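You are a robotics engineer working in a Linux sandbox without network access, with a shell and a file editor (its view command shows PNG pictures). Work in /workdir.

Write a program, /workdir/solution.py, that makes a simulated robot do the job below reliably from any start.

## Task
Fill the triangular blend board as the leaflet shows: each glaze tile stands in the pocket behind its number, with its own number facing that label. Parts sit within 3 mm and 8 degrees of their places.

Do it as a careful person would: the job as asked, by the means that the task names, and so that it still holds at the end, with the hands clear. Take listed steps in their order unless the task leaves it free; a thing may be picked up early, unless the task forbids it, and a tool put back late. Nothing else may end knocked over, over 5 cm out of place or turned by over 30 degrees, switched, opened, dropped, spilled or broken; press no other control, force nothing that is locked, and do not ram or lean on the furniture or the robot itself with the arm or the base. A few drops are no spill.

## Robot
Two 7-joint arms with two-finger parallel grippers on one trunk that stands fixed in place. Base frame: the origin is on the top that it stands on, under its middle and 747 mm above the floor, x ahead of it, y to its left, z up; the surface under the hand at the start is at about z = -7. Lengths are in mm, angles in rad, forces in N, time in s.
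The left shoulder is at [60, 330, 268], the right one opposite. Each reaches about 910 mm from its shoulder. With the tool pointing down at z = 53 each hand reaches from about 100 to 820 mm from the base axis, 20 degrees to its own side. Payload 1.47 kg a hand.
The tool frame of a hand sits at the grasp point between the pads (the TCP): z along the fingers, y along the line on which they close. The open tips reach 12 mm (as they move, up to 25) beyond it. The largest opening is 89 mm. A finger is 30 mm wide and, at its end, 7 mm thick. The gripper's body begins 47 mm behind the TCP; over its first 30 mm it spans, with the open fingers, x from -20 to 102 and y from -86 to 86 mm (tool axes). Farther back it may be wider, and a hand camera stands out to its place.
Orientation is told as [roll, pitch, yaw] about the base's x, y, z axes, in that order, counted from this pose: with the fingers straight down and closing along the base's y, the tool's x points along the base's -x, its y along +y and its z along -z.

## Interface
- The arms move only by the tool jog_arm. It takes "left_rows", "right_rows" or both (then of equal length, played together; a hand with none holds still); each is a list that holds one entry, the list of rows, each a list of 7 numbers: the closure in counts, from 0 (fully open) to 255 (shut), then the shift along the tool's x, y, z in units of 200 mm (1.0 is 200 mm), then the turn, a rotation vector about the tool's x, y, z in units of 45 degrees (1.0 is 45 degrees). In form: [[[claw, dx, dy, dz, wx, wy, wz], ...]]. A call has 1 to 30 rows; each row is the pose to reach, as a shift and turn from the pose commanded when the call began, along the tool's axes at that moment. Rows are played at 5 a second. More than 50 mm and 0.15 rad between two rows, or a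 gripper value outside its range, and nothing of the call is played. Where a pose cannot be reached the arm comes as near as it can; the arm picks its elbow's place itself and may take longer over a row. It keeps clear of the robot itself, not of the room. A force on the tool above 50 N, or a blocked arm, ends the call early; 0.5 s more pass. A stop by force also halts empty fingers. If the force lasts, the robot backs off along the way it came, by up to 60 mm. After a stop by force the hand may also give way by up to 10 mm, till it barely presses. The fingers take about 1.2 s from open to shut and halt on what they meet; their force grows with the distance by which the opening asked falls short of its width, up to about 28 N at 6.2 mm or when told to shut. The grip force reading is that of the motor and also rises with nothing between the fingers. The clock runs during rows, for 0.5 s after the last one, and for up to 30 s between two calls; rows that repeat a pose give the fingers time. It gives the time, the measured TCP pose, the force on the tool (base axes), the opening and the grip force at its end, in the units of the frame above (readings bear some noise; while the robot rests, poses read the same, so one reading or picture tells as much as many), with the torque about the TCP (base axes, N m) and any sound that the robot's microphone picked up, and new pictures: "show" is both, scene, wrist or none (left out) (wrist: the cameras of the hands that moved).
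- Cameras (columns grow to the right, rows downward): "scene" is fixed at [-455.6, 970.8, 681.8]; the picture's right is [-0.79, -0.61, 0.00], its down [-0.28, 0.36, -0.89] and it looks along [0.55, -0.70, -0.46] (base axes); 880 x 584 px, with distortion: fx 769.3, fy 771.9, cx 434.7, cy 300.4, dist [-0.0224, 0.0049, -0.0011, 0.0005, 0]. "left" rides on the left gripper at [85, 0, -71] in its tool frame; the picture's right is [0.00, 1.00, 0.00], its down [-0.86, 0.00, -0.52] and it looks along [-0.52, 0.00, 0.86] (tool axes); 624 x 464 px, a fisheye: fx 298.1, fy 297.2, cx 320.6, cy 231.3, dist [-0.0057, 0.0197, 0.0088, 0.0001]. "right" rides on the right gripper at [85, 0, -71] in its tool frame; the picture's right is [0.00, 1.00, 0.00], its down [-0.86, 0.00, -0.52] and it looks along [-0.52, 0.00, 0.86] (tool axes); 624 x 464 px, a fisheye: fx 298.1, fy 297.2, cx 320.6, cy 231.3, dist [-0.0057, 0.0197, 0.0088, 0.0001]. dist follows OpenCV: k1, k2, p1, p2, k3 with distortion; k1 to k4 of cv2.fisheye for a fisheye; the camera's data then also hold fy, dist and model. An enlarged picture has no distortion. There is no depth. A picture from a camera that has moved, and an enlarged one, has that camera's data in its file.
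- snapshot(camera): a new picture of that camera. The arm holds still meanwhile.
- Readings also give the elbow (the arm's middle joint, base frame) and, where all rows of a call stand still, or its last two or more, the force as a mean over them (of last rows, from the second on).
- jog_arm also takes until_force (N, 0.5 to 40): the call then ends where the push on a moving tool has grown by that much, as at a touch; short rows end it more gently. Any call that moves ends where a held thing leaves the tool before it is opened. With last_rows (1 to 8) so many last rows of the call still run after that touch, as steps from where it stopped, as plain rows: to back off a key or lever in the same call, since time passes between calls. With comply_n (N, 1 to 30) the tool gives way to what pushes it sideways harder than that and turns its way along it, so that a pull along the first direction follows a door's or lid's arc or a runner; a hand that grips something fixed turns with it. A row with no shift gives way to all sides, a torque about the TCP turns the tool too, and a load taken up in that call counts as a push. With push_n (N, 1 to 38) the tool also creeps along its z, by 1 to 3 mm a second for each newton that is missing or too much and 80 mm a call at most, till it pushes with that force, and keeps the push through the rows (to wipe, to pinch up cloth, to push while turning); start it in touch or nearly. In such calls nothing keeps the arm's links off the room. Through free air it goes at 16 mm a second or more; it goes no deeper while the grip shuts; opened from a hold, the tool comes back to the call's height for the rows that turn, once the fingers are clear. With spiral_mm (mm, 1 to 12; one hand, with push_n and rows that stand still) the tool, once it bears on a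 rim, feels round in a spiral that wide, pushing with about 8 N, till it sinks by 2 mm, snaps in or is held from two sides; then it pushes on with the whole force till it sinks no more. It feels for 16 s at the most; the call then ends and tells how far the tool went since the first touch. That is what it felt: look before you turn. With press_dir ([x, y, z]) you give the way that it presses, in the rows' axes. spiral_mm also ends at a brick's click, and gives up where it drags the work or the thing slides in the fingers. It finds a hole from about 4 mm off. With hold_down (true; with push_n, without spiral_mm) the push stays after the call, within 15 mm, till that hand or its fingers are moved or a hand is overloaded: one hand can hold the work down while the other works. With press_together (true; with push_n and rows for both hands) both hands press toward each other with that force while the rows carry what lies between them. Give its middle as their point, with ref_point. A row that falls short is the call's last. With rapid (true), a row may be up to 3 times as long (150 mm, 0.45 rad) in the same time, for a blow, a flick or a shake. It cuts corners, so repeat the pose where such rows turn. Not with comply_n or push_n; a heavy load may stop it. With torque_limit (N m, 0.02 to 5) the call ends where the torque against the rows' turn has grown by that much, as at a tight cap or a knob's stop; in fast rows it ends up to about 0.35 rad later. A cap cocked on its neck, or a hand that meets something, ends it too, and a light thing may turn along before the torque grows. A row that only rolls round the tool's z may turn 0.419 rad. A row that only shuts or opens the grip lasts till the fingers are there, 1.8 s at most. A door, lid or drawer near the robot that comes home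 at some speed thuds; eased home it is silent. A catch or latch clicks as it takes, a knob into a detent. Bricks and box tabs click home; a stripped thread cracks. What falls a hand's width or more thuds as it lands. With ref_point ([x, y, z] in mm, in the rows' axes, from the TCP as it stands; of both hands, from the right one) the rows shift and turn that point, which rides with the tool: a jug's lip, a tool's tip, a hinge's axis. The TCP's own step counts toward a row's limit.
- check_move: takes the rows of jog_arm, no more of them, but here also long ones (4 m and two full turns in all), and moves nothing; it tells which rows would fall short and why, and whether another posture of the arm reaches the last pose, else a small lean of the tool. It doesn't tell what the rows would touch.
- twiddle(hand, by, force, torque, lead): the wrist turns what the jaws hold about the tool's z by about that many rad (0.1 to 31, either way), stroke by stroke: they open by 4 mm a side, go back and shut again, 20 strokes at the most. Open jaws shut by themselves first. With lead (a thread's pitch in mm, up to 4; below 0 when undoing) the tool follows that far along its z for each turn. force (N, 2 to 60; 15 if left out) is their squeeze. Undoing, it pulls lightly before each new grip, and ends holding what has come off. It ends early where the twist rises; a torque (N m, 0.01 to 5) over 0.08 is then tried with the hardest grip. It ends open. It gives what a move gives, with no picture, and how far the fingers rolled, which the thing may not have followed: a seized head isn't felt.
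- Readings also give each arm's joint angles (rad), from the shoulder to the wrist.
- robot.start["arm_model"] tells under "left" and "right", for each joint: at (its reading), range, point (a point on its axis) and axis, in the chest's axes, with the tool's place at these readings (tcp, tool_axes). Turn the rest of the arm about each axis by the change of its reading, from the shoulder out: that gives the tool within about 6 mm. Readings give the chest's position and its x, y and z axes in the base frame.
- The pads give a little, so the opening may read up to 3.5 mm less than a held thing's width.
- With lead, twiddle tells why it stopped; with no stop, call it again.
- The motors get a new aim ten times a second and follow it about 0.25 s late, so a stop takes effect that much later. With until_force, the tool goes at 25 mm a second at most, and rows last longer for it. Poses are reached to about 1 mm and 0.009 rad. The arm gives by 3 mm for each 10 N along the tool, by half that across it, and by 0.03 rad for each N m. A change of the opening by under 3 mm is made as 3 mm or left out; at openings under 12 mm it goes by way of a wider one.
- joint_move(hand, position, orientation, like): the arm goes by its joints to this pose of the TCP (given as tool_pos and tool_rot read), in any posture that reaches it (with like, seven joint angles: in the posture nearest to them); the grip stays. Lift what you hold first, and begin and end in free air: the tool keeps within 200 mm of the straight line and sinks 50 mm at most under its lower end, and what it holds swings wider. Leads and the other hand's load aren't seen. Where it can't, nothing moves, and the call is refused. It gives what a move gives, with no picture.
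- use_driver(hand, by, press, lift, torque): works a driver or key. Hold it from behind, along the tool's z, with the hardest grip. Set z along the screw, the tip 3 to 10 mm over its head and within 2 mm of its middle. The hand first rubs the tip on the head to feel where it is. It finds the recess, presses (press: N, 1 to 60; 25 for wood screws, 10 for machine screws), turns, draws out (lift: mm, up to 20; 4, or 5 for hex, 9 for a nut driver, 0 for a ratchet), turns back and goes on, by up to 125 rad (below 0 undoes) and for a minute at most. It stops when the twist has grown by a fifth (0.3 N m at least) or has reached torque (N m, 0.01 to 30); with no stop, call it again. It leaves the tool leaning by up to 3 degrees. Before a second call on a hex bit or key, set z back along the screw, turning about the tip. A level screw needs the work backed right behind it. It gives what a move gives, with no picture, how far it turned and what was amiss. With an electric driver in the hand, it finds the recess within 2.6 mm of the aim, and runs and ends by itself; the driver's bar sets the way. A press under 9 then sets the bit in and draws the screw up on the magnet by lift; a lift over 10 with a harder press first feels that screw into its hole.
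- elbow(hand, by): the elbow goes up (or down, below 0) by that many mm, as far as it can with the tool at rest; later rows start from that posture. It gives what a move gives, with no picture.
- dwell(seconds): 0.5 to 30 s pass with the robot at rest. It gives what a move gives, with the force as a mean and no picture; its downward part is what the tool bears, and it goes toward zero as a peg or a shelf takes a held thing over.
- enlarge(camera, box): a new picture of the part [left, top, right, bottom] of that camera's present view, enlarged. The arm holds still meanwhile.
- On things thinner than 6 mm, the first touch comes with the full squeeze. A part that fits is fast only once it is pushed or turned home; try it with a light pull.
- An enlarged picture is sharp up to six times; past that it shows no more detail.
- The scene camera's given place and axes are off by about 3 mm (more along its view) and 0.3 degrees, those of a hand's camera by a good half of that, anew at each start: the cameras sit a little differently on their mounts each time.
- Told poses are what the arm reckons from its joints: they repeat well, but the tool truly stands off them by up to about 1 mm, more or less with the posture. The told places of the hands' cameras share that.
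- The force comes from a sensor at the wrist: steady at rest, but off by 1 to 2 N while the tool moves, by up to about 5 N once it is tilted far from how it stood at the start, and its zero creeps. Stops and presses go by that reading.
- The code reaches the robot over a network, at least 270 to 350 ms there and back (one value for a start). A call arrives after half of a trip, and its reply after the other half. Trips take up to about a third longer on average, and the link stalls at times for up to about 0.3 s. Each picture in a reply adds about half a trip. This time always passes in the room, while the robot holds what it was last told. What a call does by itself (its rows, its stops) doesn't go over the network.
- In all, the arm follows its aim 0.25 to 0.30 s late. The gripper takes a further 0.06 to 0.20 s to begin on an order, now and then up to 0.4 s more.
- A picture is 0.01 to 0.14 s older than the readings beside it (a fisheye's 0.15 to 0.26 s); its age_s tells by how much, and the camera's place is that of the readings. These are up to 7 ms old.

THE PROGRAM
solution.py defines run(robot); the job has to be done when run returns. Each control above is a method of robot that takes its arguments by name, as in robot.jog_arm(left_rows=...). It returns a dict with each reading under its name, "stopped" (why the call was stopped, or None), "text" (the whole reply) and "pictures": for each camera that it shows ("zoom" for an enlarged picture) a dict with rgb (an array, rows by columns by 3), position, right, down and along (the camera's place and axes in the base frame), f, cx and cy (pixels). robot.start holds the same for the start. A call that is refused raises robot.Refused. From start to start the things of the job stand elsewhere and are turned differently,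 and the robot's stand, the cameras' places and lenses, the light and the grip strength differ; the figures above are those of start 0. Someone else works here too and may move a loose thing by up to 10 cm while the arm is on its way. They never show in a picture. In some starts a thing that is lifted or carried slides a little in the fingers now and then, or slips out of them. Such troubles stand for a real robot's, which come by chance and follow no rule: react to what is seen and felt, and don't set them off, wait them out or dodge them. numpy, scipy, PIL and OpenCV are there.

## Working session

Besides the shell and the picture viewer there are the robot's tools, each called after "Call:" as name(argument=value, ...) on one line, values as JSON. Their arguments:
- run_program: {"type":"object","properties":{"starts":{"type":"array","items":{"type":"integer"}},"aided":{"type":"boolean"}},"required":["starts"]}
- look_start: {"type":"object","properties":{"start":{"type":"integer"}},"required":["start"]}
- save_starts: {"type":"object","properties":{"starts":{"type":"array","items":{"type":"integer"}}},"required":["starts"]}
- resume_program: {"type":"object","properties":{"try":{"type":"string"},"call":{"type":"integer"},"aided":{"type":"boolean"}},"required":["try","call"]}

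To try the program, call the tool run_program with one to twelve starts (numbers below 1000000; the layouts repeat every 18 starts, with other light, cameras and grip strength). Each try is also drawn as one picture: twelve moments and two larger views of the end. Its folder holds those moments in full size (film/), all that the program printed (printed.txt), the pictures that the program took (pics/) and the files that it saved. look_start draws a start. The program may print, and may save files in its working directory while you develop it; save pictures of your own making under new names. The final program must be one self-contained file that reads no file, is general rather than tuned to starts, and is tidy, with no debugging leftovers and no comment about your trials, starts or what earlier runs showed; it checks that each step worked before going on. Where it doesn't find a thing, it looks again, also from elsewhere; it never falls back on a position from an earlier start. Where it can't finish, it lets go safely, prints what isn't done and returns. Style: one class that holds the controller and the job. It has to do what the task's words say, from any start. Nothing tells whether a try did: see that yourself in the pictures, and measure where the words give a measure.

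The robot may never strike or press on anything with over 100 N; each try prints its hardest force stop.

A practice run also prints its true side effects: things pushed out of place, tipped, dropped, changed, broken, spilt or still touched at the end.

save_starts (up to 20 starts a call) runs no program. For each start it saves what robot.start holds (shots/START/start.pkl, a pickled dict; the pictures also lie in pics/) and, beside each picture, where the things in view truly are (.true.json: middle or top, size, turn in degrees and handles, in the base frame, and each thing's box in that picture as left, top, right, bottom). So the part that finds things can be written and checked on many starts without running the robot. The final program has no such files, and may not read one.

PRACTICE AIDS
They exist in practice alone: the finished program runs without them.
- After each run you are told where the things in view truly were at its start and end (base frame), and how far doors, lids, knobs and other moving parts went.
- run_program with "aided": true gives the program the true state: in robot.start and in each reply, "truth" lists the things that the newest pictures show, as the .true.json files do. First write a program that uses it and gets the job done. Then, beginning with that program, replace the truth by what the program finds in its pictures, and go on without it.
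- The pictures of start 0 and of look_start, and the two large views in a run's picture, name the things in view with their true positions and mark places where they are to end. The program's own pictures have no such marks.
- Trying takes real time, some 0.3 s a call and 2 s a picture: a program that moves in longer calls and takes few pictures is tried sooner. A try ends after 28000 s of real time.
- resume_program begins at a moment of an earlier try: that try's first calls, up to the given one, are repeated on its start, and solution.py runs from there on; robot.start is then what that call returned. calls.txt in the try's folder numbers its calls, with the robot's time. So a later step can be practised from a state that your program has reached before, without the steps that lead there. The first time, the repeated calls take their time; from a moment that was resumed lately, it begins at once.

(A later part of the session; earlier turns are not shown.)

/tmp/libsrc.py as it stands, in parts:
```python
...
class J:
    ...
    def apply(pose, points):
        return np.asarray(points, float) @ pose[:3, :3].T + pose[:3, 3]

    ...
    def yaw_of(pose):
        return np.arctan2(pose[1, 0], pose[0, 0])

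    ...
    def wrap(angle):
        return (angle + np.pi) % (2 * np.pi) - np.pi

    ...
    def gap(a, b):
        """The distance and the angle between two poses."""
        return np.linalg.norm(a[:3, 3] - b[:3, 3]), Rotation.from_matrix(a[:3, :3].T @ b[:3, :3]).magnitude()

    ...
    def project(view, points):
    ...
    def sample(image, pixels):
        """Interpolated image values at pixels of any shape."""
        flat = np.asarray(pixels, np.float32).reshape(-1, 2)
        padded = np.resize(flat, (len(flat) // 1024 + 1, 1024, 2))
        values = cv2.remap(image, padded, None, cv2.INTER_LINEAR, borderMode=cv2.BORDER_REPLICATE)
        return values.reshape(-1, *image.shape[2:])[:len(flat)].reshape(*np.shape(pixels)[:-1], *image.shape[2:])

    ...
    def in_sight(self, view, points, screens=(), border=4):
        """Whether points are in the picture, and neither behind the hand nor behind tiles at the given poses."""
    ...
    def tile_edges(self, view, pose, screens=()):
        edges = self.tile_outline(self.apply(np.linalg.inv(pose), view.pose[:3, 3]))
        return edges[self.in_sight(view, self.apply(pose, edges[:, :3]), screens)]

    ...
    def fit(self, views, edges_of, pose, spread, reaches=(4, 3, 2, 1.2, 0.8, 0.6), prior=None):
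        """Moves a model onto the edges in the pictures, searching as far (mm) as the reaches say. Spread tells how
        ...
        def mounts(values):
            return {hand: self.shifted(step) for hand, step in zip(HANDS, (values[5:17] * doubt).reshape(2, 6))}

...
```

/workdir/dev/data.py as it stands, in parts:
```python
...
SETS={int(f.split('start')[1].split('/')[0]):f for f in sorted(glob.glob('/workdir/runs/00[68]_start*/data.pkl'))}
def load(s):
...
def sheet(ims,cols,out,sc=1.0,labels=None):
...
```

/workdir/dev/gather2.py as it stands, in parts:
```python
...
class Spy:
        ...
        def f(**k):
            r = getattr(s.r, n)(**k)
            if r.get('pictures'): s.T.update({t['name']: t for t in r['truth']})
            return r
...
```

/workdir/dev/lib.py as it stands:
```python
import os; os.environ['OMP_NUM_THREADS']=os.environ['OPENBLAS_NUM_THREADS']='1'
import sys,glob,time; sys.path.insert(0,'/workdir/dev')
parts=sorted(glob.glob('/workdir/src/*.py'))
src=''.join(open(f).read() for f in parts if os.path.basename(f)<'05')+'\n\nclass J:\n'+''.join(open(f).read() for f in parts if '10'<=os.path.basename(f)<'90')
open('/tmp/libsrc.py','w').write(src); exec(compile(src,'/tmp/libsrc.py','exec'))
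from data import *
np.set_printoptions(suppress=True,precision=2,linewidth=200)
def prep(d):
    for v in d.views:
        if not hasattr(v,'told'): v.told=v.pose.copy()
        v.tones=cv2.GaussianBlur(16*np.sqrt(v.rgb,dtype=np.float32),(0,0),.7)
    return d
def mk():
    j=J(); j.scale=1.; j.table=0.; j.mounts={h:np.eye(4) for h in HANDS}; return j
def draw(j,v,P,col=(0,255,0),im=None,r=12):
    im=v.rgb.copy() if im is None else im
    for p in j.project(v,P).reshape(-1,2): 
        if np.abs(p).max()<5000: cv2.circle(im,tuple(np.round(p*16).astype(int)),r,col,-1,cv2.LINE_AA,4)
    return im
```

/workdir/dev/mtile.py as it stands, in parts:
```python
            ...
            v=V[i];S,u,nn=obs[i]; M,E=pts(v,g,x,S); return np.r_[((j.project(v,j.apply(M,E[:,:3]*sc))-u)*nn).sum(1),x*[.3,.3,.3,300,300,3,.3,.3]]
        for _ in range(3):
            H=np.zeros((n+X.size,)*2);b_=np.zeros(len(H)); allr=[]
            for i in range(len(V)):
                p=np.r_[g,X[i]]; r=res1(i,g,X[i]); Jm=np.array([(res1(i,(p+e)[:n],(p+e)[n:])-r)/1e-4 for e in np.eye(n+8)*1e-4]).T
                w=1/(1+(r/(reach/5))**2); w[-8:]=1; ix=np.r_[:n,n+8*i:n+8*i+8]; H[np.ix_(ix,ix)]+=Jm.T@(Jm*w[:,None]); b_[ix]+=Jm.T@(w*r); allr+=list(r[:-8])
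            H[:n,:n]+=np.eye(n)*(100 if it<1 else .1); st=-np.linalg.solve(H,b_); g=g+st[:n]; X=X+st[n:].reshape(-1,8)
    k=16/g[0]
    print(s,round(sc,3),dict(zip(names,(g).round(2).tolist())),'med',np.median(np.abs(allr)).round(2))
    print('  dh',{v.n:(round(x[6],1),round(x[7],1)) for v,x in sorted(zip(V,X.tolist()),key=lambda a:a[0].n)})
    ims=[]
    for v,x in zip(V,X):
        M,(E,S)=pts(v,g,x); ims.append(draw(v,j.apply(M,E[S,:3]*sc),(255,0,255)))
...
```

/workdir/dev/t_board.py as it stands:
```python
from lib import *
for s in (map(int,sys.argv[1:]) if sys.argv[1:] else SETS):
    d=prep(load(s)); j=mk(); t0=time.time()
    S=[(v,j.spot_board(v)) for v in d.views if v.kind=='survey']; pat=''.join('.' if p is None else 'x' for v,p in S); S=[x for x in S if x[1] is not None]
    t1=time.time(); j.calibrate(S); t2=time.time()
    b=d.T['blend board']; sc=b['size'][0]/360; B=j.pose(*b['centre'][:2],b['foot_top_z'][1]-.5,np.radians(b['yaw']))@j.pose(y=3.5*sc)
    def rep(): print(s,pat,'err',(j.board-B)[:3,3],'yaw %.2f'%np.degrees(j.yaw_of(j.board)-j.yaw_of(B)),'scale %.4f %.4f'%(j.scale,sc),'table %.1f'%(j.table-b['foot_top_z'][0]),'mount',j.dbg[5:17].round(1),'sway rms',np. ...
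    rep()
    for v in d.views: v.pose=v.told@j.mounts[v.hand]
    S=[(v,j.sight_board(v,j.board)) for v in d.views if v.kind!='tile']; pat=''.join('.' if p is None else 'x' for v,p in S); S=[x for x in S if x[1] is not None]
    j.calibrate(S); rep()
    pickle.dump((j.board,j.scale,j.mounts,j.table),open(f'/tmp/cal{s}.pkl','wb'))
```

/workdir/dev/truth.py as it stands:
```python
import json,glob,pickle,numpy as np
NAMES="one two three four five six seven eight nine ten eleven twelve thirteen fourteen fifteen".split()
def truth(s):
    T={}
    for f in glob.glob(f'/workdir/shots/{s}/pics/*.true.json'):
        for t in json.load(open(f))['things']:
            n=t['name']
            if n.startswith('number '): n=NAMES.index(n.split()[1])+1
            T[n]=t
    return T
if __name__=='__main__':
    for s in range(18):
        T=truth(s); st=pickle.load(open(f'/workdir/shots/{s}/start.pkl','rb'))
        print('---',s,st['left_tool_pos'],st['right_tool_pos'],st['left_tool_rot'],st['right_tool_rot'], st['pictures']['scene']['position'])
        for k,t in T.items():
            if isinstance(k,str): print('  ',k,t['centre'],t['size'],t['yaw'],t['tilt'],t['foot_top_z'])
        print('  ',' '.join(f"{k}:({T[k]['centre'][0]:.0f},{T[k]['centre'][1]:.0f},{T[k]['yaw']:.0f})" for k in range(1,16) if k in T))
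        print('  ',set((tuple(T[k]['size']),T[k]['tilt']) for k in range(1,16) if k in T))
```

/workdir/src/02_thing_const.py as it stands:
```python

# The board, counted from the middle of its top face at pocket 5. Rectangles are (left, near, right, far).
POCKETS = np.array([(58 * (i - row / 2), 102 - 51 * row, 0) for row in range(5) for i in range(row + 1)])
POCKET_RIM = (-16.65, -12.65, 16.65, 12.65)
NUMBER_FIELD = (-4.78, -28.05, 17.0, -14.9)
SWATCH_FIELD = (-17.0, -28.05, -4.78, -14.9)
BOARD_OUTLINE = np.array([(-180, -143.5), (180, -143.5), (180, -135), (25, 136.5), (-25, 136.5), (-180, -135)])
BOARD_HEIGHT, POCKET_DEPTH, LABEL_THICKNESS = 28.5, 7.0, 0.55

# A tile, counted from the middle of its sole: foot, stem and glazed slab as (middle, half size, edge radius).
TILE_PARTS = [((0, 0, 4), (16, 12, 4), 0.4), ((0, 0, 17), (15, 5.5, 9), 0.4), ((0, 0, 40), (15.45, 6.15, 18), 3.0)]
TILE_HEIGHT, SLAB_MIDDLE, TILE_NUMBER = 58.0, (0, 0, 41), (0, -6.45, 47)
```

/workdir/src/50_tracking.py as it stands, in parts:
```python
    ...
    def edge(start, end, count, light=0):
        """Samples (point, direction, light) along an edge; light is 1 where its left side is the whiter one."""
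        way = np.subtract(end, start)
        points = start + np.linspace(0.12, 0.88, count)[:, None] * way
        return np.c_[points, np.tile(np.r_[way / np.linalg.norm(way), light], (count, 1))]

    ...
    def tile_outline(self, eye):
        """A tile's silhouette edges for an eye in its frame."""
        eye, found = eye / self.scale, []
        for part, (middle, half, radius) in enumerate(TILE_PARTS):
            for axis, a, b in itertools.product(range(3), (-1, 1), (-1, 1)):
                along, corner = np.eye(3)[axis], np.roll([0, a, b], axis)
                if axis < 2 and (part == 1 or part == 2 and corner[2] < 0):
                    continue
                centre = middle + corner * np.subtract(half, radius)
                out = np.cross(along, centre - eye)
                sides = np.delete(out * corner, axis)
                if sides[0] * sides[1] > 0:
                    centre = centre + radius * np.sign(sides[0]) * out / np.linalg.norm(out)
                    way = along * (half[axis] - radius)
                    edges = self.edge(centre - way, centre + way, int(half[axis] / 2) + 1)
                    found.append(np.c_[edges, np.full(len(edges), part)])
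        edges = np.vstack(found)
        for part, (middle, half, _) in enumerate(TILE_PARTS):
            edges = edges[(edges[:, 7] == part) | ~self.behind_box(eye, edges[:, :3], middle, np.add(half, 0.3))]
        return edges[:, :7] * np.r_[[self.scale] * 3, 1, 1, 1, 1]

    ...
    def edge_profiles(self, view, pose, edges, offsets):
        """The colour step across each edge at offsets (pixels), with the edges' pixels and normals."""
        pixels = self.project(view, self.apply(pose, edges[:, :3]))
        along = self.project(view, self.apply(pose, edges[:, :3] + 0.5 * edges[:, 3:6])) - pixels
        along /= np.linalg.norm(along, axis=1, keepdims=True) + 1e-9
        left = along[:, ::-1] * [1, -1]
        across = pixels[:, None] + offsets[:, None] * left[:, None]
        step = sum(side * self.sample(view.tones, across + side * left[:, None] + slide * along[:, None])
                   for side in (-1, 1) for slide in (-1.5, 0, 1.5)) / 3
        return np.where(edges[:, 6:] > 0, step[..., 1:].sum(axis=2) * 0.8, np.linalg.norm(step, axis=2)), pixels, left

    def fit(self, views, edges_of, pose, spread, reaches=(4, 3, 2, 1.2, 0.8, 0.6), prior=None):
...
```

View /workdir/dev/m1.png

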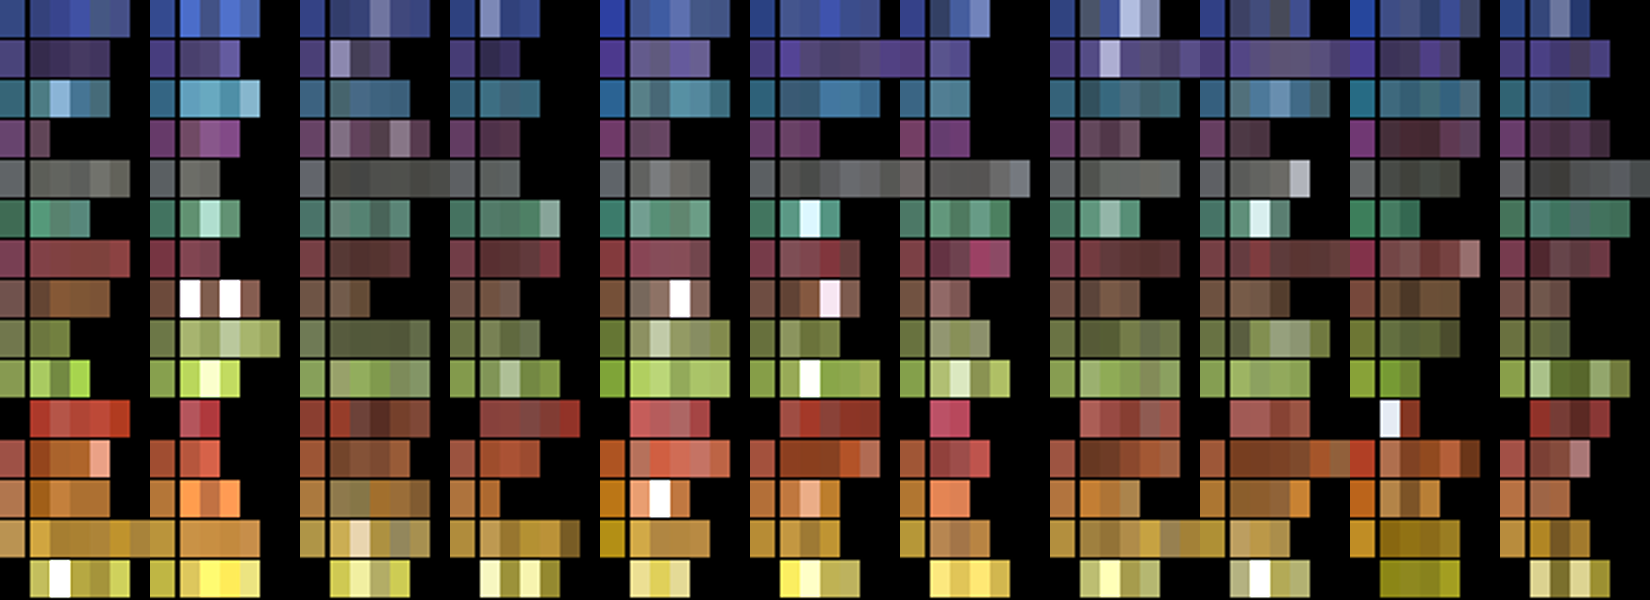

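```bash
cd /workdir && cat > src/60_tiles.py <<'E'
    # ---------------------------------------------------------------- finding the tiles

    def small_things(self, view):
        """A copy of the view, at most a pixel to the millimetre, whose mask marks what is darker than its setting."""
        detail = view.focal[0] / (view.pose[2, 3] - self.table)
        shrink = min(1.0, 1 / detail)
        low = cv2.resize(view.tones.min(axis=2), None, fx=shrink, fy=shrink, interpolation=cv2.INTER_AREA)
        setting = cv2.morphologyEx(low, cv2.MORPH_CLOSE, np.ones((int(33 * detail * shrink) * 2 + 1,) * 2))
        mask = cv2.GaussianBlur(np.clip((0.92 - low / (setting + 1)) / 0.14, 0, 1), (0, 0), 1.5)
        return Record(view=view, mask=mask, shrink=shrink)

    def cover(self, masks, shapes):
        """For shapes, each a set of points, how much of them the masks mark; and how well they were seen."""
        total, weights = np.zeros(shapes.shape[:-1]), np.zeros(len(shapes))
        middles = shapes.mean(axis=1)
        for each in masks:
            distance = np.linalg.norm(middles - each.view.pose[:3, 3], axis=1)
            weight = self.in_sight(each.view, middles, border=12) * np.clip((650 - distance) / 300, 0, 1)
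            seen = weight > 0
            if seen.any():
                pixels = (self.project(each.view, shapes[seen]) + 0.5) * each.shrink - 0.5
                total[seen] += weight[seen, None] * self.sample(each.mask, pixels)
                weights += weight
        return total / np.maximum(weights, 0.3)[:, None], weights

    def board_distance(self, points):
        """How far points are outside the board's outline, seen from above."""
        local = self.apply(np.linalg.inv(self.board), points)[..., None, :2] - BOARD_OUTLINE * self.scale
        sides = np.roll(BOARD_OUTLINE, -1, axis=0) - BOARD_OUTLINE
        return (local * sides[:, ::-1] * [1, -1] / np.linalg.norm(sides, axis=1, keepdims=True)).sum(-1).max(-1)

    def standing_tiles(self, views, middle, half_size):
        """The tiles that stand on the table within a rectangle: (pose, support), the clearest first."""
        masks = [self.small_things(view) for view in views]
        x, y = np.meshgrid(*(np.arange(m - h, m + h, 4.0) for m, h in zip(middle, half_size)))
        spots = np.dstack([x, y, np.full_like(x, self.table)]).reshape(-1, 3)
        axis = self.scale * np.array([(0, 0, 4), (0, 0, 20), (0, 0, 36), (0, 0, 52)])
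        score = self.cover(masks, spots[:, None] + axis)[0]
        score = (score.mean(axis=1) + score.min(axis=1)) / 2 * (self.board_distance(spots) > 8)
        score = cv2.GaussianBlur(score.reshape(x.shape), (0, 0), 1)
        peaks = ((score == ndimage.maximum_filter(score, 7)) & (score > 0.45)).ravel()
        body = self.scale * np.array([(x, y, z) for x in (-13, 0, 13)
                                      for y, z in ((-9, 4), (9, 4), (0, 18), (-3, 31), (3, 31), (-3, 55), (3, 55))])
        trials = np.array([self.pose(x, y, 0, yaw) for x in range(-9, 10, 3) for y in range(-9, 10, 3)
                           for yaw in np.arange(12) * np.pi / 12])
        shapes = np.einsum("tab,pb->tpa", trials[:, :3, :3], body) + trials[:, None, :3, 3]
        found = []
        for spot in spots[peaks]:
            near = [each for each in masks if self.in_sight(each.view, spot[None] + axis[2], border=12)[0]]
            near = sorted(near, key=lambda each: np.linalg.norm(each.view.pose[:3, 3] - spot))[:4]
            filled = self.cover(near, spot + shapes)[0].mean(axis=1)
            if filled.max() > 0.6:
                pose = self.pose(*spot) @ trials[filled.argmax()]
                found.append(self.fit([each.view for each in near], self.tile_edges, pose, STANDING, (5, 4, 3, 2, 1)))
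        tiles = []
        for pose, support in sorted(found, key=lambda each: -each[1]):
            if support > 0.3 and all(self.gap(pose, other)[0] > 24 for other, _ in tiles):
                tiles.append((pose, support))
        return tiles

E
cat >> src/02_thing_const.py <<'E'
STANDING = (10, 10, 1.5, 0.003, 0.003, 0.5)
E
cat > dev/t_tiles.py <<'E'
from lib import *
for s in (map(int,sys.argv[1:]) if sys.argv[1:] else SETS):
    d=prep(load(s)); j=mk(); j.board,j.scale,j.mounts,j.table=pickle.load(open(f'/tmp/cal{s}.pkl','rb'))
    for v in d.views: v.pose=v.told@j.mounts[v.hand]
    V=[v for v in d.views if v.kind=='survey']; t0=time.time()
    F=j.standing_tiles(V,(300,0),(330,720)); t1=time.time()
    good=[];bad=[];got=set()
    for p,su in F:
        n=min(range(1,16),key=lambda n:np.linalg.norm(p[:2,3]-d.T[n]['centre'][:2])); e=np.linalg.norm(p[:2,3]-d.T[n]['centre'][:2])
        if e<15: good.append((n,su,e,abs(np.degrees(j.wrap(2*(j.yaw_of(p)-np.radians(d.T[n]['yaw'])))/2)),p[2,3]-j.table)); got.add(n)
        else: bad.append((int(p[0,3]),int(p[1,3]),round(float(su),2)))
    g=np.array(good); print(s,'t%.1f'%(t1-t0),'missing',set(range(1,16))-got,'low',g[-3:,:2].ravel(),'maxerr',g[:,2:4].max(0),'dz',g[:,4].mean().round(1),'false',bad[:6],len(bad))
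    if len(sys.argv)==2:
        sheet([j.small_things(v).mask*255 for v in V],4,'m1.png',.7)
E
cd dev && python3 t_tiles.py
```

```text
0 t2.3 missing set() low [ 2.    0.88 15.    0.87  4.    0.83] maxerr [1.89 1.71] dz 0.0 false [(576, -13, 0.59), (484, 679, 0.52), (550, -108, 0.51), (127, 281, 0.49), (128, -281, 0.45), (625, 664, 0.44)] 16
13 t2.2 missing set() low [ 5.    0.76 12.    0.59  6.    0.49] maxerr [ 4.77 25.2 ] dz -0.5 false [(508, -408, 0.64), (519, -89, 0.5), (513, -185, 0.46), (513, -303, 0.42), (568, 382, 0.41), (634, -164, 0.35)] 11
9 t2.5 missing set() low [ 4.    0.89  1.    0.85 15.    0.85] maxerr [1.84 1.63] dz -0.3 false [(610, 180, 0.56), (609, 289, 0.54), (610, -22, 0.52), (129, -280, 0.49), (501, 726, 0.49), (619, 68, 0.48)] 15
1 t2.4 missing set() low [11.    0.85 14.    0.83 15.    0.81] maxerr [1.75 2.73] dz -0.6 false [(579, -36, 0.56), (595, 248, 0.49), (129, -282, 0.43), (587, 50, 0.43), (479, -451, 0.42), (586, 153, 0.41)] 14
10 t2.1 missing set() low [13.    0.87  5.    0.85  8.    0.56] maxerr [ 3.33 13.97] dz -0.4 false [(536, 676, 0.59), (491, 676, 0.57), (581, 44, 0.52), (414, -622, 0.49), (576, 147, 0.45), (127, -281, 0.43)] 18
12 t2.0 missing set() low [ 7.    0.86 11.    0.85  9.    0.83] maxerr [1.5  1.81] dz -0.2 false [(602, -133, 0.55), (565, 692, 0.54), (586, 60, 0.51), (582, 162, 0.49), (127, -282, 0.46), (488, 693, 0.45)] 15
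16 t2.1 missing set() low [9.   0.84 2.   0.79 3.   0.42] maxerr [10.19  1.52] dz -0.1 false [(575, 291, 0.54), (577, 387, 0.54), (585, 180, 0.45), (580, 67, 0.43), (282, -704, 0.43), (545, -398, 0.4)] 12
3 t2.1 missing set() low [1.   0.81 4.   0.81 7.   0.74] maxerr [1.18 2.45] dz -0.4 false [(556, 713, 0.72), (480, 711, 0.54), (596, -63, 0.5), (128, -281, 0.49), (434, -574, 0.44), (575, 132, 0.41)] 15
5 t2.1 missing set() low [14.    0.87  1.    0.85 15.    0.55] maxerr [ 2.83 13.95] dz -0.1 false [(565, -1, 0.58), (506, 715, 0.52), (566, 285, 0.47), (161, 710, 0.47), (240, 698, 0.42), (569, 86, 0.41)] 16
6 t2.1 missing set() low [12.    0.87  8.    0.84 11.    0.44] maxerr [6.71 2.5 ] dz -0.3 false [(564, -406, 0.58), (572, -318, 0.5), (566, -101, 0.48), (566, -193, 0.46), (128, -378, 0.43), (627, 425, 0.39)] 11
8 t2.4 missing set() low [ 8.    0.9   9.    0.88 15.    0.87] maxerr [1.52 1.25] dz -0.1 false [(629, 445, 0.58), (610, 169, 0.51), (622, 346, 0.49), (624, 261, 0.48), (127, 282, 0.48), (305, -674, 0.43)] 14
```

```bash
cd /workdir && ls src dev && cat > dev/t_tiles2.py <<'E'
from lib import *
ims=[];labs=[]
for s,ns in ((13,(12,6)),(10,(8,)),(16,(3,)),(5,(15,)),(6,(11,))):
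    d=prep(load(s)); j=mk(); j.board,j.scale,j.mounts,j.table=pickle.load(open(f'/tmp/cal{s}.pkl','rb'))
    for v in d.views: v.pose=v.told@j.mounts[v.hand]
    V=[v for v in d.views if v.kind=='survey']
    F=j.standing_tiles(V,(300,0),(330,720))
    for n in ns:
        c=np.array(d.T[n]['centre']); p,su=min(F,key=lambda f:np.linalg.norm(f[0][:2,3]-c[:2]))
        near=sorted([v for v in V if j.in_sight(v,c[None],border=12)[0]],key=lambda v:np.linalg.norm(v.pose[:3,3]-c))[:4]
        for k in range(4):
            if k>=len(near): ims.append(np.zeros((300,300,3),np.uint8)); labs.append(''); continue
            v=near[k]; u=j.project(v,c); M=np.array([[3,0,150-3*u[0]],[0,3,150-3*u[1]]]); im=cv2.warpAffine(v.rgb,M,(300,300),flags=cv2.INTER_CUBIC)
            for q in j.project(v,j.apply(p,j.tile_edges(v,p)[:,:3])): cv2.circle(im,tuple((M@np.r_[q,1]).round().astype(int)),1,(0,255,0),-1)
            ims.append(im); labs.append(f'{s} {n} {su:.2f}')
sheet(ims,8,'m1.png',.8,labs)
E
cd dev && python3 t_tiles2.py
```

```text
dev:
armov.py
base.py
cam.py
data.py
feas.py
gather1.py
gather2.py
kin.py
lib.py
m1.png
m2.png
mb2.py
mboard.py
mont.py
mtile.py
t1.py
t_board.py
t_col.py
t_tiles.py
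truth.py

src:
00_head.py
01_robot_const.py
02_thing_const.py
10_geometry.py
20_arms.py
30_motion.py
40_camera.py
50_tracking.py
55_board.py
60_tiles.py
```

View /workdir/dev/m1.png

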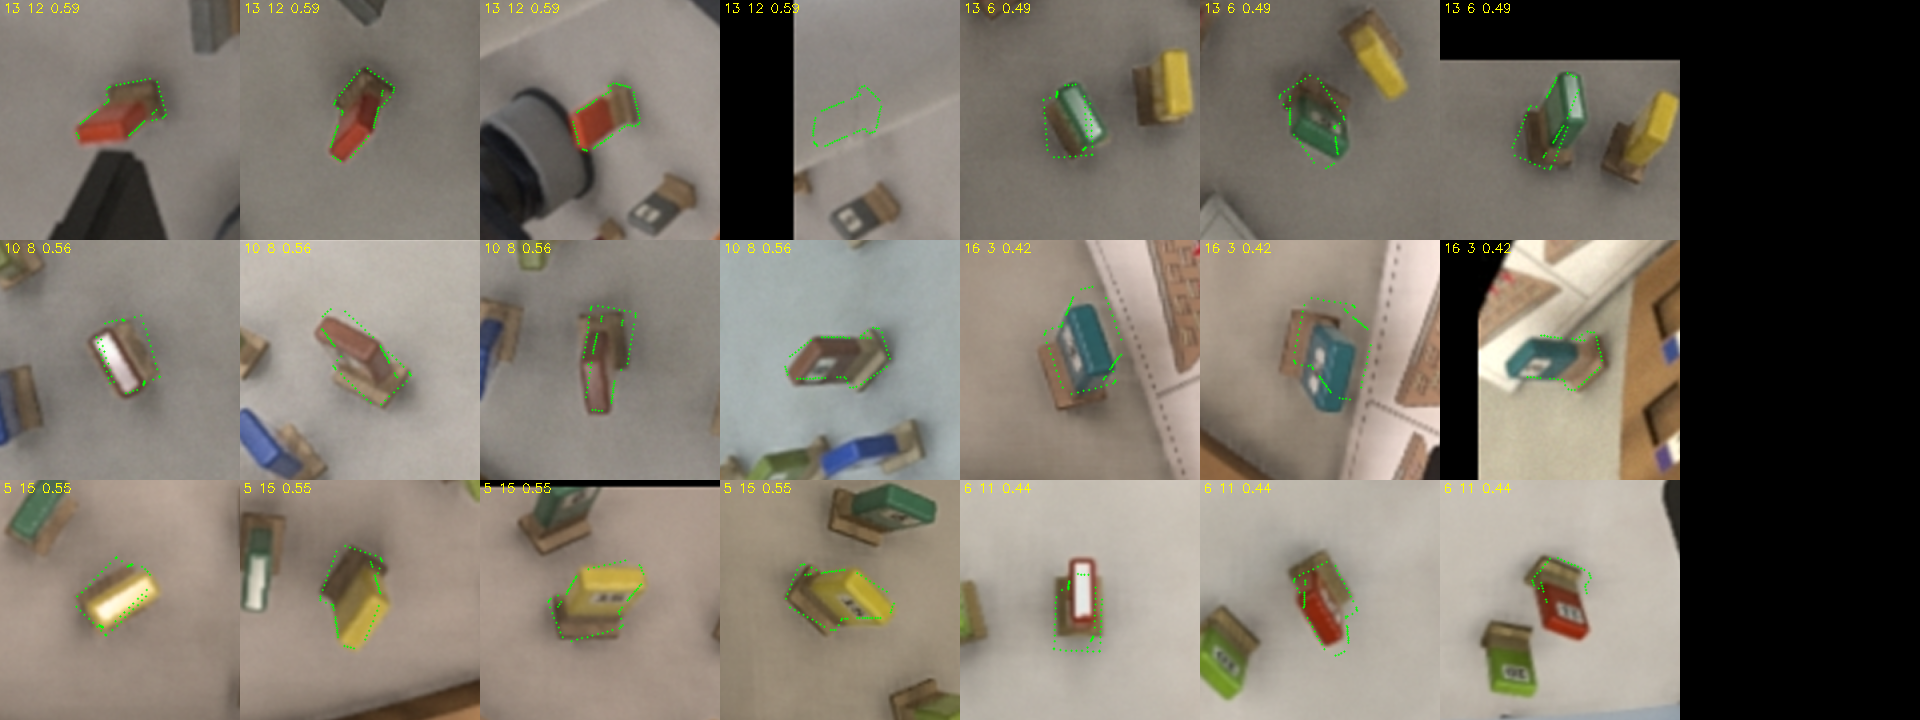

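```bash
cd /workdir && python3 - <<'E'
def sub(f,a,b):
    s=open(f).read(); assert s.count(a)==1,(f,a,s.count(a)); open(f,'w').write(s.replace(a,b))
f='src/50_tracking.py'
sub(f,'''                    way = along * (half[axis] - radius)
                    edges = self.edge(centre - way, centre + way, int(half[axis] / 2) + 1)
''','''                    way = np.sign(sides[0]) * along * (half[axis] - radius)
                    edges = self.edge(centre - way, centre + way, int(half[axis] / 2) + 1, light=1)
''')
sub(f,'''        step = sum(side * self.sample(view.tones, across + side * left[:, None] + slide * along[:, None])
                   for side in (-1, 1) for slide in (-1.5, 0, 1.5)) / 3
        return np.where(edges[:, 6:] > 0, step[..., 1:].sum(axis=2) * 0.8, np.linalg.norm(step, axis=2)), pixels, left
''','''        on_left, on_right = (sum(self.sample(view.tones, across + side * left[:, None] + slide * along[:, None])
                                 for slide in (-1.5, 0, 1.5)) / 3 for side in (1, -1))
        fitting = (edges[:, 6:] == 0) | (on_left.min(axis=2) > on_right.min(axis=2))
        return np.linalg.norm(on_left - on_right, axis=2) * fitting, pixels, left
''')
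f='src/60_tiles.py'
sub(f,'''        mask = cv2.GaussianBlur(np.clip(''','''        low = cv2.morphologyEx(low, cv2.MORPH_OPEN, np.ones((int(5 * detail * shrink) * 2 + 3,) * 2))
        mask = cv2.GaussianBlur(np.clip(''')
sub(f,'''            if filled.max() > 0.6:
                pose = self.pose(*spot) @ trials[filled.argmax()]
                found.append(self.fit([each.view for each in near], self.tile_edges, pose, STANDING, (5, 4, 3, 2, 1)))
''','''            for _ in range(3):
                best = trials[filled.argmax()]
                if filled.max() < 0.65:
                    break
                found.append(self.fit([each.view for each in near], self.tile_edges, self.pose(*spot) @ best,
                                      STANDING, (5, 4, 3, 2, 1)))
                if not 0.4 < found[-1][1] < 0.8:
                    break
                filled[(np.linalg.norm(trials[:, :3, 3] - best[:3, 3], axis=1) < 5)
                       & (np.abs(trials[:, :3, 0] @ best[:3, 0]) > 0.9)] = 0
''')
E
cd dev && python3 t_tiles.py; python3 t_board.py | cut -c1-110 | awk 'NR%2==0'
```

```text
0 t3.0 missing set() low [ 2.    0.88 15.    0.85  4.    0.83] maxerr [1.89 1.2 ] dz 0.0 false [(580, -11, 0.49), (299, 698, 0.46), (506, 676, 0.45), (576, 73, 0.35), (550, -108, 0.34), (594, 178, 0.33)] 8
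13 t2.8 missing set() low [ 5.    0.76 12.    0.58  7.    0.39] maxerr [ 5.49 88.73] dz -0.3 false [(506, -403, 0.45), (626, -250, 0.39), (520, -91, 0.36), (514, -183, 0.33), (567, 382, 0.32), (635, -144, 0.31)] 6
9 t3.5 missing set() low [9.   0.91 1.   0.86 5.   0.74] maxerr [1.79 1.66] dz -0.3 false [(482, 727, 0.51), (536, -560, 0.46), (607, 291, 0.42), (635, -549, 0.39), (618, 68, 0.39), (572, -556, 0.38)] 12
1 t3.7 missing set() low [13.    0.85 11.    0.85 14.    0.83] maxerr [1.74 2.47] dz -0.6 false [(579, -36, 0.42), (591, 246, 0.41), (289, -704, 0.41), (207, -723, 0.38), (589, 52, 0.37), (130, 373, 0.34)] 10
10 t3.7 missing set() low [11.    0.89  5.    0.85  6.    0.84] maxerr [1.18 1.65] dz -0.3 false [(491, 676, 0.49), (579, 35, 0.47), (296, 688, 0.38), (185, 710, 0.38), (581, -158, 0.38), (575, 144, 0.37)] 9
12 t3.0 missing set() low [ 4.    0.86 11.    0.85  9.    0.81] maxerr [1.51 1.72] dz -0.2 false [(522, 695, 0.52), (497, 692, 0.5), (602, -133, 0.42), (580, 165, 0.41), (587, 61, 0.4), (184, 716, 0.38)] 12
16 t2.7 missing set() low [9.   0.84 6.   0.82 2.   0.8 ] maxerr [1.5  1.71] dz -0.1 false [(580, 382, 0.38), (581, 66, 0.36), (586, 182, 0.35), (577, 278, 0.34), (557, -397, 0.32), (362, -646, 0.31)] 6
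3 t3.5 missing set() low [12.    0.78  5.    0.77  7.    0.77] maxerr [1.26 2.45] dz -0.4 false [(540, 713, 0.68), (480, 711, 0.55), (572, 713, 0.53), (175, 714, 0.49), (586, 27, 0.41), (584, -570, 0.4)] 10
5 t3.2 missing set() low [14.    0.89  6.    0.88  1.    0.85] maxerr [1.49 2.18] dz -0.0 false [(161, 710, 0.45), (569, 2, 0.38), (568, 176, 0.34), (531, -569, 0.33), (565, 284, 0.33), (479, 715, 0.33)] 9
6 t2.9 missing set() low [12.    0.87 11.    0.85  8.    0.84] maxerr [0.94 1.82] dz -0.2 false [(573, -322, 0.44), (566, -100, 0.42), (565, -403, 0.35), (633, 425, 0.34), (127, 378, 0.32), (529, 438, 0.31)] 6
8 t3.8 missing set() low [2.   0.91 8.   0.89 9.   0.83] maxerr [1.48 1.26] dz -0.1 false [(609, 168, 0.4), (-18, -6, 0.38), (621, 346, 0.37), (625, 259, 0.35), (307, -673, 0.34), (479, -457, 0.33)] 10
0 xxx...xxxx...xxx err [0.14 1.55 1.9 ] yaw -0.22 scale 1.0536 1.0583 table 1.4 mount [-0.7  0.1  0.8 -0.5  0.
13 xx....xxxxxxxxxx err [ 0.8  -0.05 -1.1 ] yaw 0.20 scale 0.9566 0.9583 table -1.9 mount [ 0.8 -1.  -0.6 -0.6
9 xxx...xxxx...xxx err [ 0.93  0.57 -0.06] yaw -0.19 scale 0.9475 0.9528 table 0.4 mount [ 1.5 -1.5 -1.5  0.  
1 xx....xxxxxxxx..xxxx err [0.26 0.08 1.78] yaw 0.05 scale 1.0262 1.0333 table 2.0 mount [ 1.  -0.1  2.4 -0.3 
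10 xxx...xxxxxxx...xxxx err [ 0.35 -0.2   1.94] yaw 0.28 scale 1.0283 1.0333 table 2.1 mount [ 1.   0.2  0.1 -
12 xxx...xxxxxxx...xxxx err [ 0.11 -0.24  0.19] yaw -0.29 scale 1.0082 1.0139 table -0.0 mount [ 0.5 -0.2 -2.5
16 xx....xxxxxxxx..xxxx err [-0.39 -0.18  2.13] yaw -0.43 scale 1.0748 1.0806 table 2.0 mount [ 1.5  1.2  1.  
3 xxx...xxxxxxx...xxxx err [-0.04  0.43  1.23] yaw 0.33 scale 1.0518 1.0556 table 0.7 mount [ 0.9  0.1  0.1 -0
5 xxx...xxxxxxx...xxxx err [-0.09  0.59 -0.16] yaw -0.40 scale 1.0032 1.0083 table -0.3 mount [ 0.3  0.2  0.2 
6 xx....xxxxxxxx..xxxx err [0.28 0.28 0.49] yaw 0.21 scale 0.9622 0.9667 table -0.4 mount [-0.3 -1.3 -1.   0.1
8 xx....xxxxxxxx..xxxx err [-0.38  0.63  1.35] yaw -0.25 scale 1.0249 1.0306 table 0.6 mount [ 2.1  0.1 -2.  -
```

```bash
cd /workdir/dev && python3 - <<'E'
from truth import *
for s in range(18):
    T=truth(s)
    if 'leaflet' not in T or 'blend board' not in T: print(s,'--',[k for k in T if isinstance(k,str)]); continue
    b=T['blend board'];l=T['leaflet']; sc=b['size'][0]/360
    def loc(p,o):
        a=np.radians(o['yaw']); d=np.array(p[:2])-o['centre'][:2]; return np.array([np.cos(a)*d[0]+np.sin(a)*d[1],-np.sin(a)*d[0]+np.cos(a)*d[1]])
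    lc=loc(l['centre'],b); tip=b['size'][1]/2
    near=[(n,*(loc(T[n]['centre'],b)-[0,tip]).round().astype(int).tolist()) for n in range(1,16) if n in T and loc(T[n]['centre'],b)[1]-tip>-55]
    print(s,'dyaw',l['yaw']-b['yaw'],'front-tip %.0f'%(lc[1]-l['size'][1]/2-tip),'x %.0f..%.0f'%(lc[0]-l['size'][0]/2,lc[0]+l['size'][0]/2),'size',l['size'],'tiles(n,x,y-tip)',near)
E
```

```text
0 -- ['blend board']
1 dyaw 2.0 front-tip 23 x -104..289 size [393.0, 180.0, 248.0] tiles(n,x,y-tip) [(3, -185, -41), (8, -273, -35), (13, -340, -53)]
2 -- ['blend board']
3 dyaw 2.0 front-tip 30 x -125..290 size [415.0, 190.0, 262.0] tiles(n,x,y-tip) [(10, 247, -41), (13, -374, -51)]
4 -- ['blend board']
5 -- ['leaflet']
6 -- ['blend board']
7 -- ['blend board']
8 -- ['blend board']
9 -- ['blend board']
10 -- ['leaflet']
11 -- ['blend board']
12 -- ['leaflet']
13 dyaw 0.0 front-tip 41 x -250..204 size [454.0, 208.0, 287.0] tiles(n,x,y-tip) [(3, -192, -55), (6, 215, -38), (11, 293, -9)]
14 -- ['leaflet']
15 -- ['blend board']
16 -- ['leaflet']
17 -- ['blend board']
```

```bash
cd /workdir/dev && python3 - <<'E'
from truth import truth
import numpy as np
from data import *
for s in range(18):
    T=load(s).T if s in SETS else truth(s)
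    if 'leaflet' not in T or 'blend board' not in T:
        b=T.get('blend board'); 
        if b: tip=b['centre'][0]+b['size'][1]/2; print(s,'no leaflet truth',[(n,round(b['centre'][1]-T[n]['centre'][1]),round(T[n]['centre'][0]-tip)) for n in range(1,16) if n in T and T[n]['centre'][0]-tip>-60], sum(isinstance(k,int) for k in T))
        continue
    b=T['blend board'];l=T['leaflet']; sc=b['size'][0]/360
    def loc(p,o):
        a=np.radians(o['yaw']); d=np.array(p[:2])-o['centre'][:2]; return np.array([np.cos(a)*d[0]+np.sin(a)*d[1],-np.sin(a)*d[0]+np.cos(a)*d[1]])
    lc=loc(l['centre'],b); tip=b['size'][1]/2
    near=[(n,*(loc(T[n]['centre'],b)-[0,tip]).round().astype(int).tolist()) for n in range(1,16) if n in T and loc(T[n]['centre'],b)[1]-tip>-60]
    print(s,'dyaw',l['yaw']-b['yaw'],'front-tip %.0f'%(lc[1]-l['size'][1]/2-tip),'x %.0f..%.0f'%(lc[0]-l['size'][0]/2,lc[0]+l['size'][0]/2),'size',l['size'],'tiles(n,x,y-tip)',near)
E
```

```text
0 dyaw -3.0 front-tip 52 x -212..192 size [404.0, 185.0, 255.0] tiles(n,x,y-tip) [(8, -232, -52), (9, -308, -55)]
1 dyaw 2.0 front-tip 23 x -104..289 size [393.0, 180.0, 248.0] tiles(n,x,y-tip) [(3, -185, -41), (8, -273, -35), (13, -340, -53)]
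2 no leaflet truth [(8, -246, -41), (11, 255, 0)] 15
3 dyaw 2.0 front-tip 30 x -125..290 size [415.0, 190.0, 262.0] tiles(n,x,y-tip) [(10, 247, -41), (13, -374, -51)]
4 no leaflet truth [(6, 202, -20), (8, -249, -26)] 15
5 dyaw -5.0 front-tip 46 x -256..140 size [396.0, 182.0, 250.0] tiles(n,x,y-tip) [(8, -293, -33), (11, 249, 18)]
6 dyaw 0.0 front-tip 35 x -193..247 size [440.0, 202.0, 278.0] tiles(n,x,y-tip) [(6, 96, 1), (8, -262, -27), (10, 281, -47)]
7 no leaflet truth [(3, -180, 1), (8, -267, -28)] 15
8 dyaw 2.0 front-tip 40 x -319..94 size [413.0, 189.0, 261.0] tiles(n,x,y-tip) [(8, -224, -14)]
9 dyaw -5.0 front-tip 54 x -247..186 size [433.0, 199.0, 274.0] tiles(n,x,y-tip) [(3, -185, -47), (6, 187, -48), (8, -245, -9), (10, 310, -50)]
10 dyaw 5.0 front-tip 39 x -188..233 size [421.0, 193.0, 266.0] tiles(n,x,y-tip) [(3, -207, -36), (6, 151, -6)]
11 no leaflet truth [(8, -264, -18), (11, 298, -56)] 15
12 dyaw 5.0 front-tip 34 x -183..232 size [415.0, 190.0, 262.0] tiles(n,x,y-tip) [(3, -195, -39), (11, 264, -36)]
13 dyaw 0.0 front-tip 41 x -250..204 size [454.0, 208.0, 287.0] tiles(n,x,y-tip) [(3, -192, -55), (6, 215, -38), (11, 293, -9)]
15 no leaflet truth [(8, -256, -47), (11, 250, -52)] 15
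16 dyaw 0.0 front-tip 27 x -200..238 size [438.0, 201.0, 277.0] tiles(n,x,y-tip) [(3, -109, -6), (6, 120, -58), (11, 255, -9)]
17 no leaflet truth [(6, 190, -28), (8, -295, -46)] 15
```

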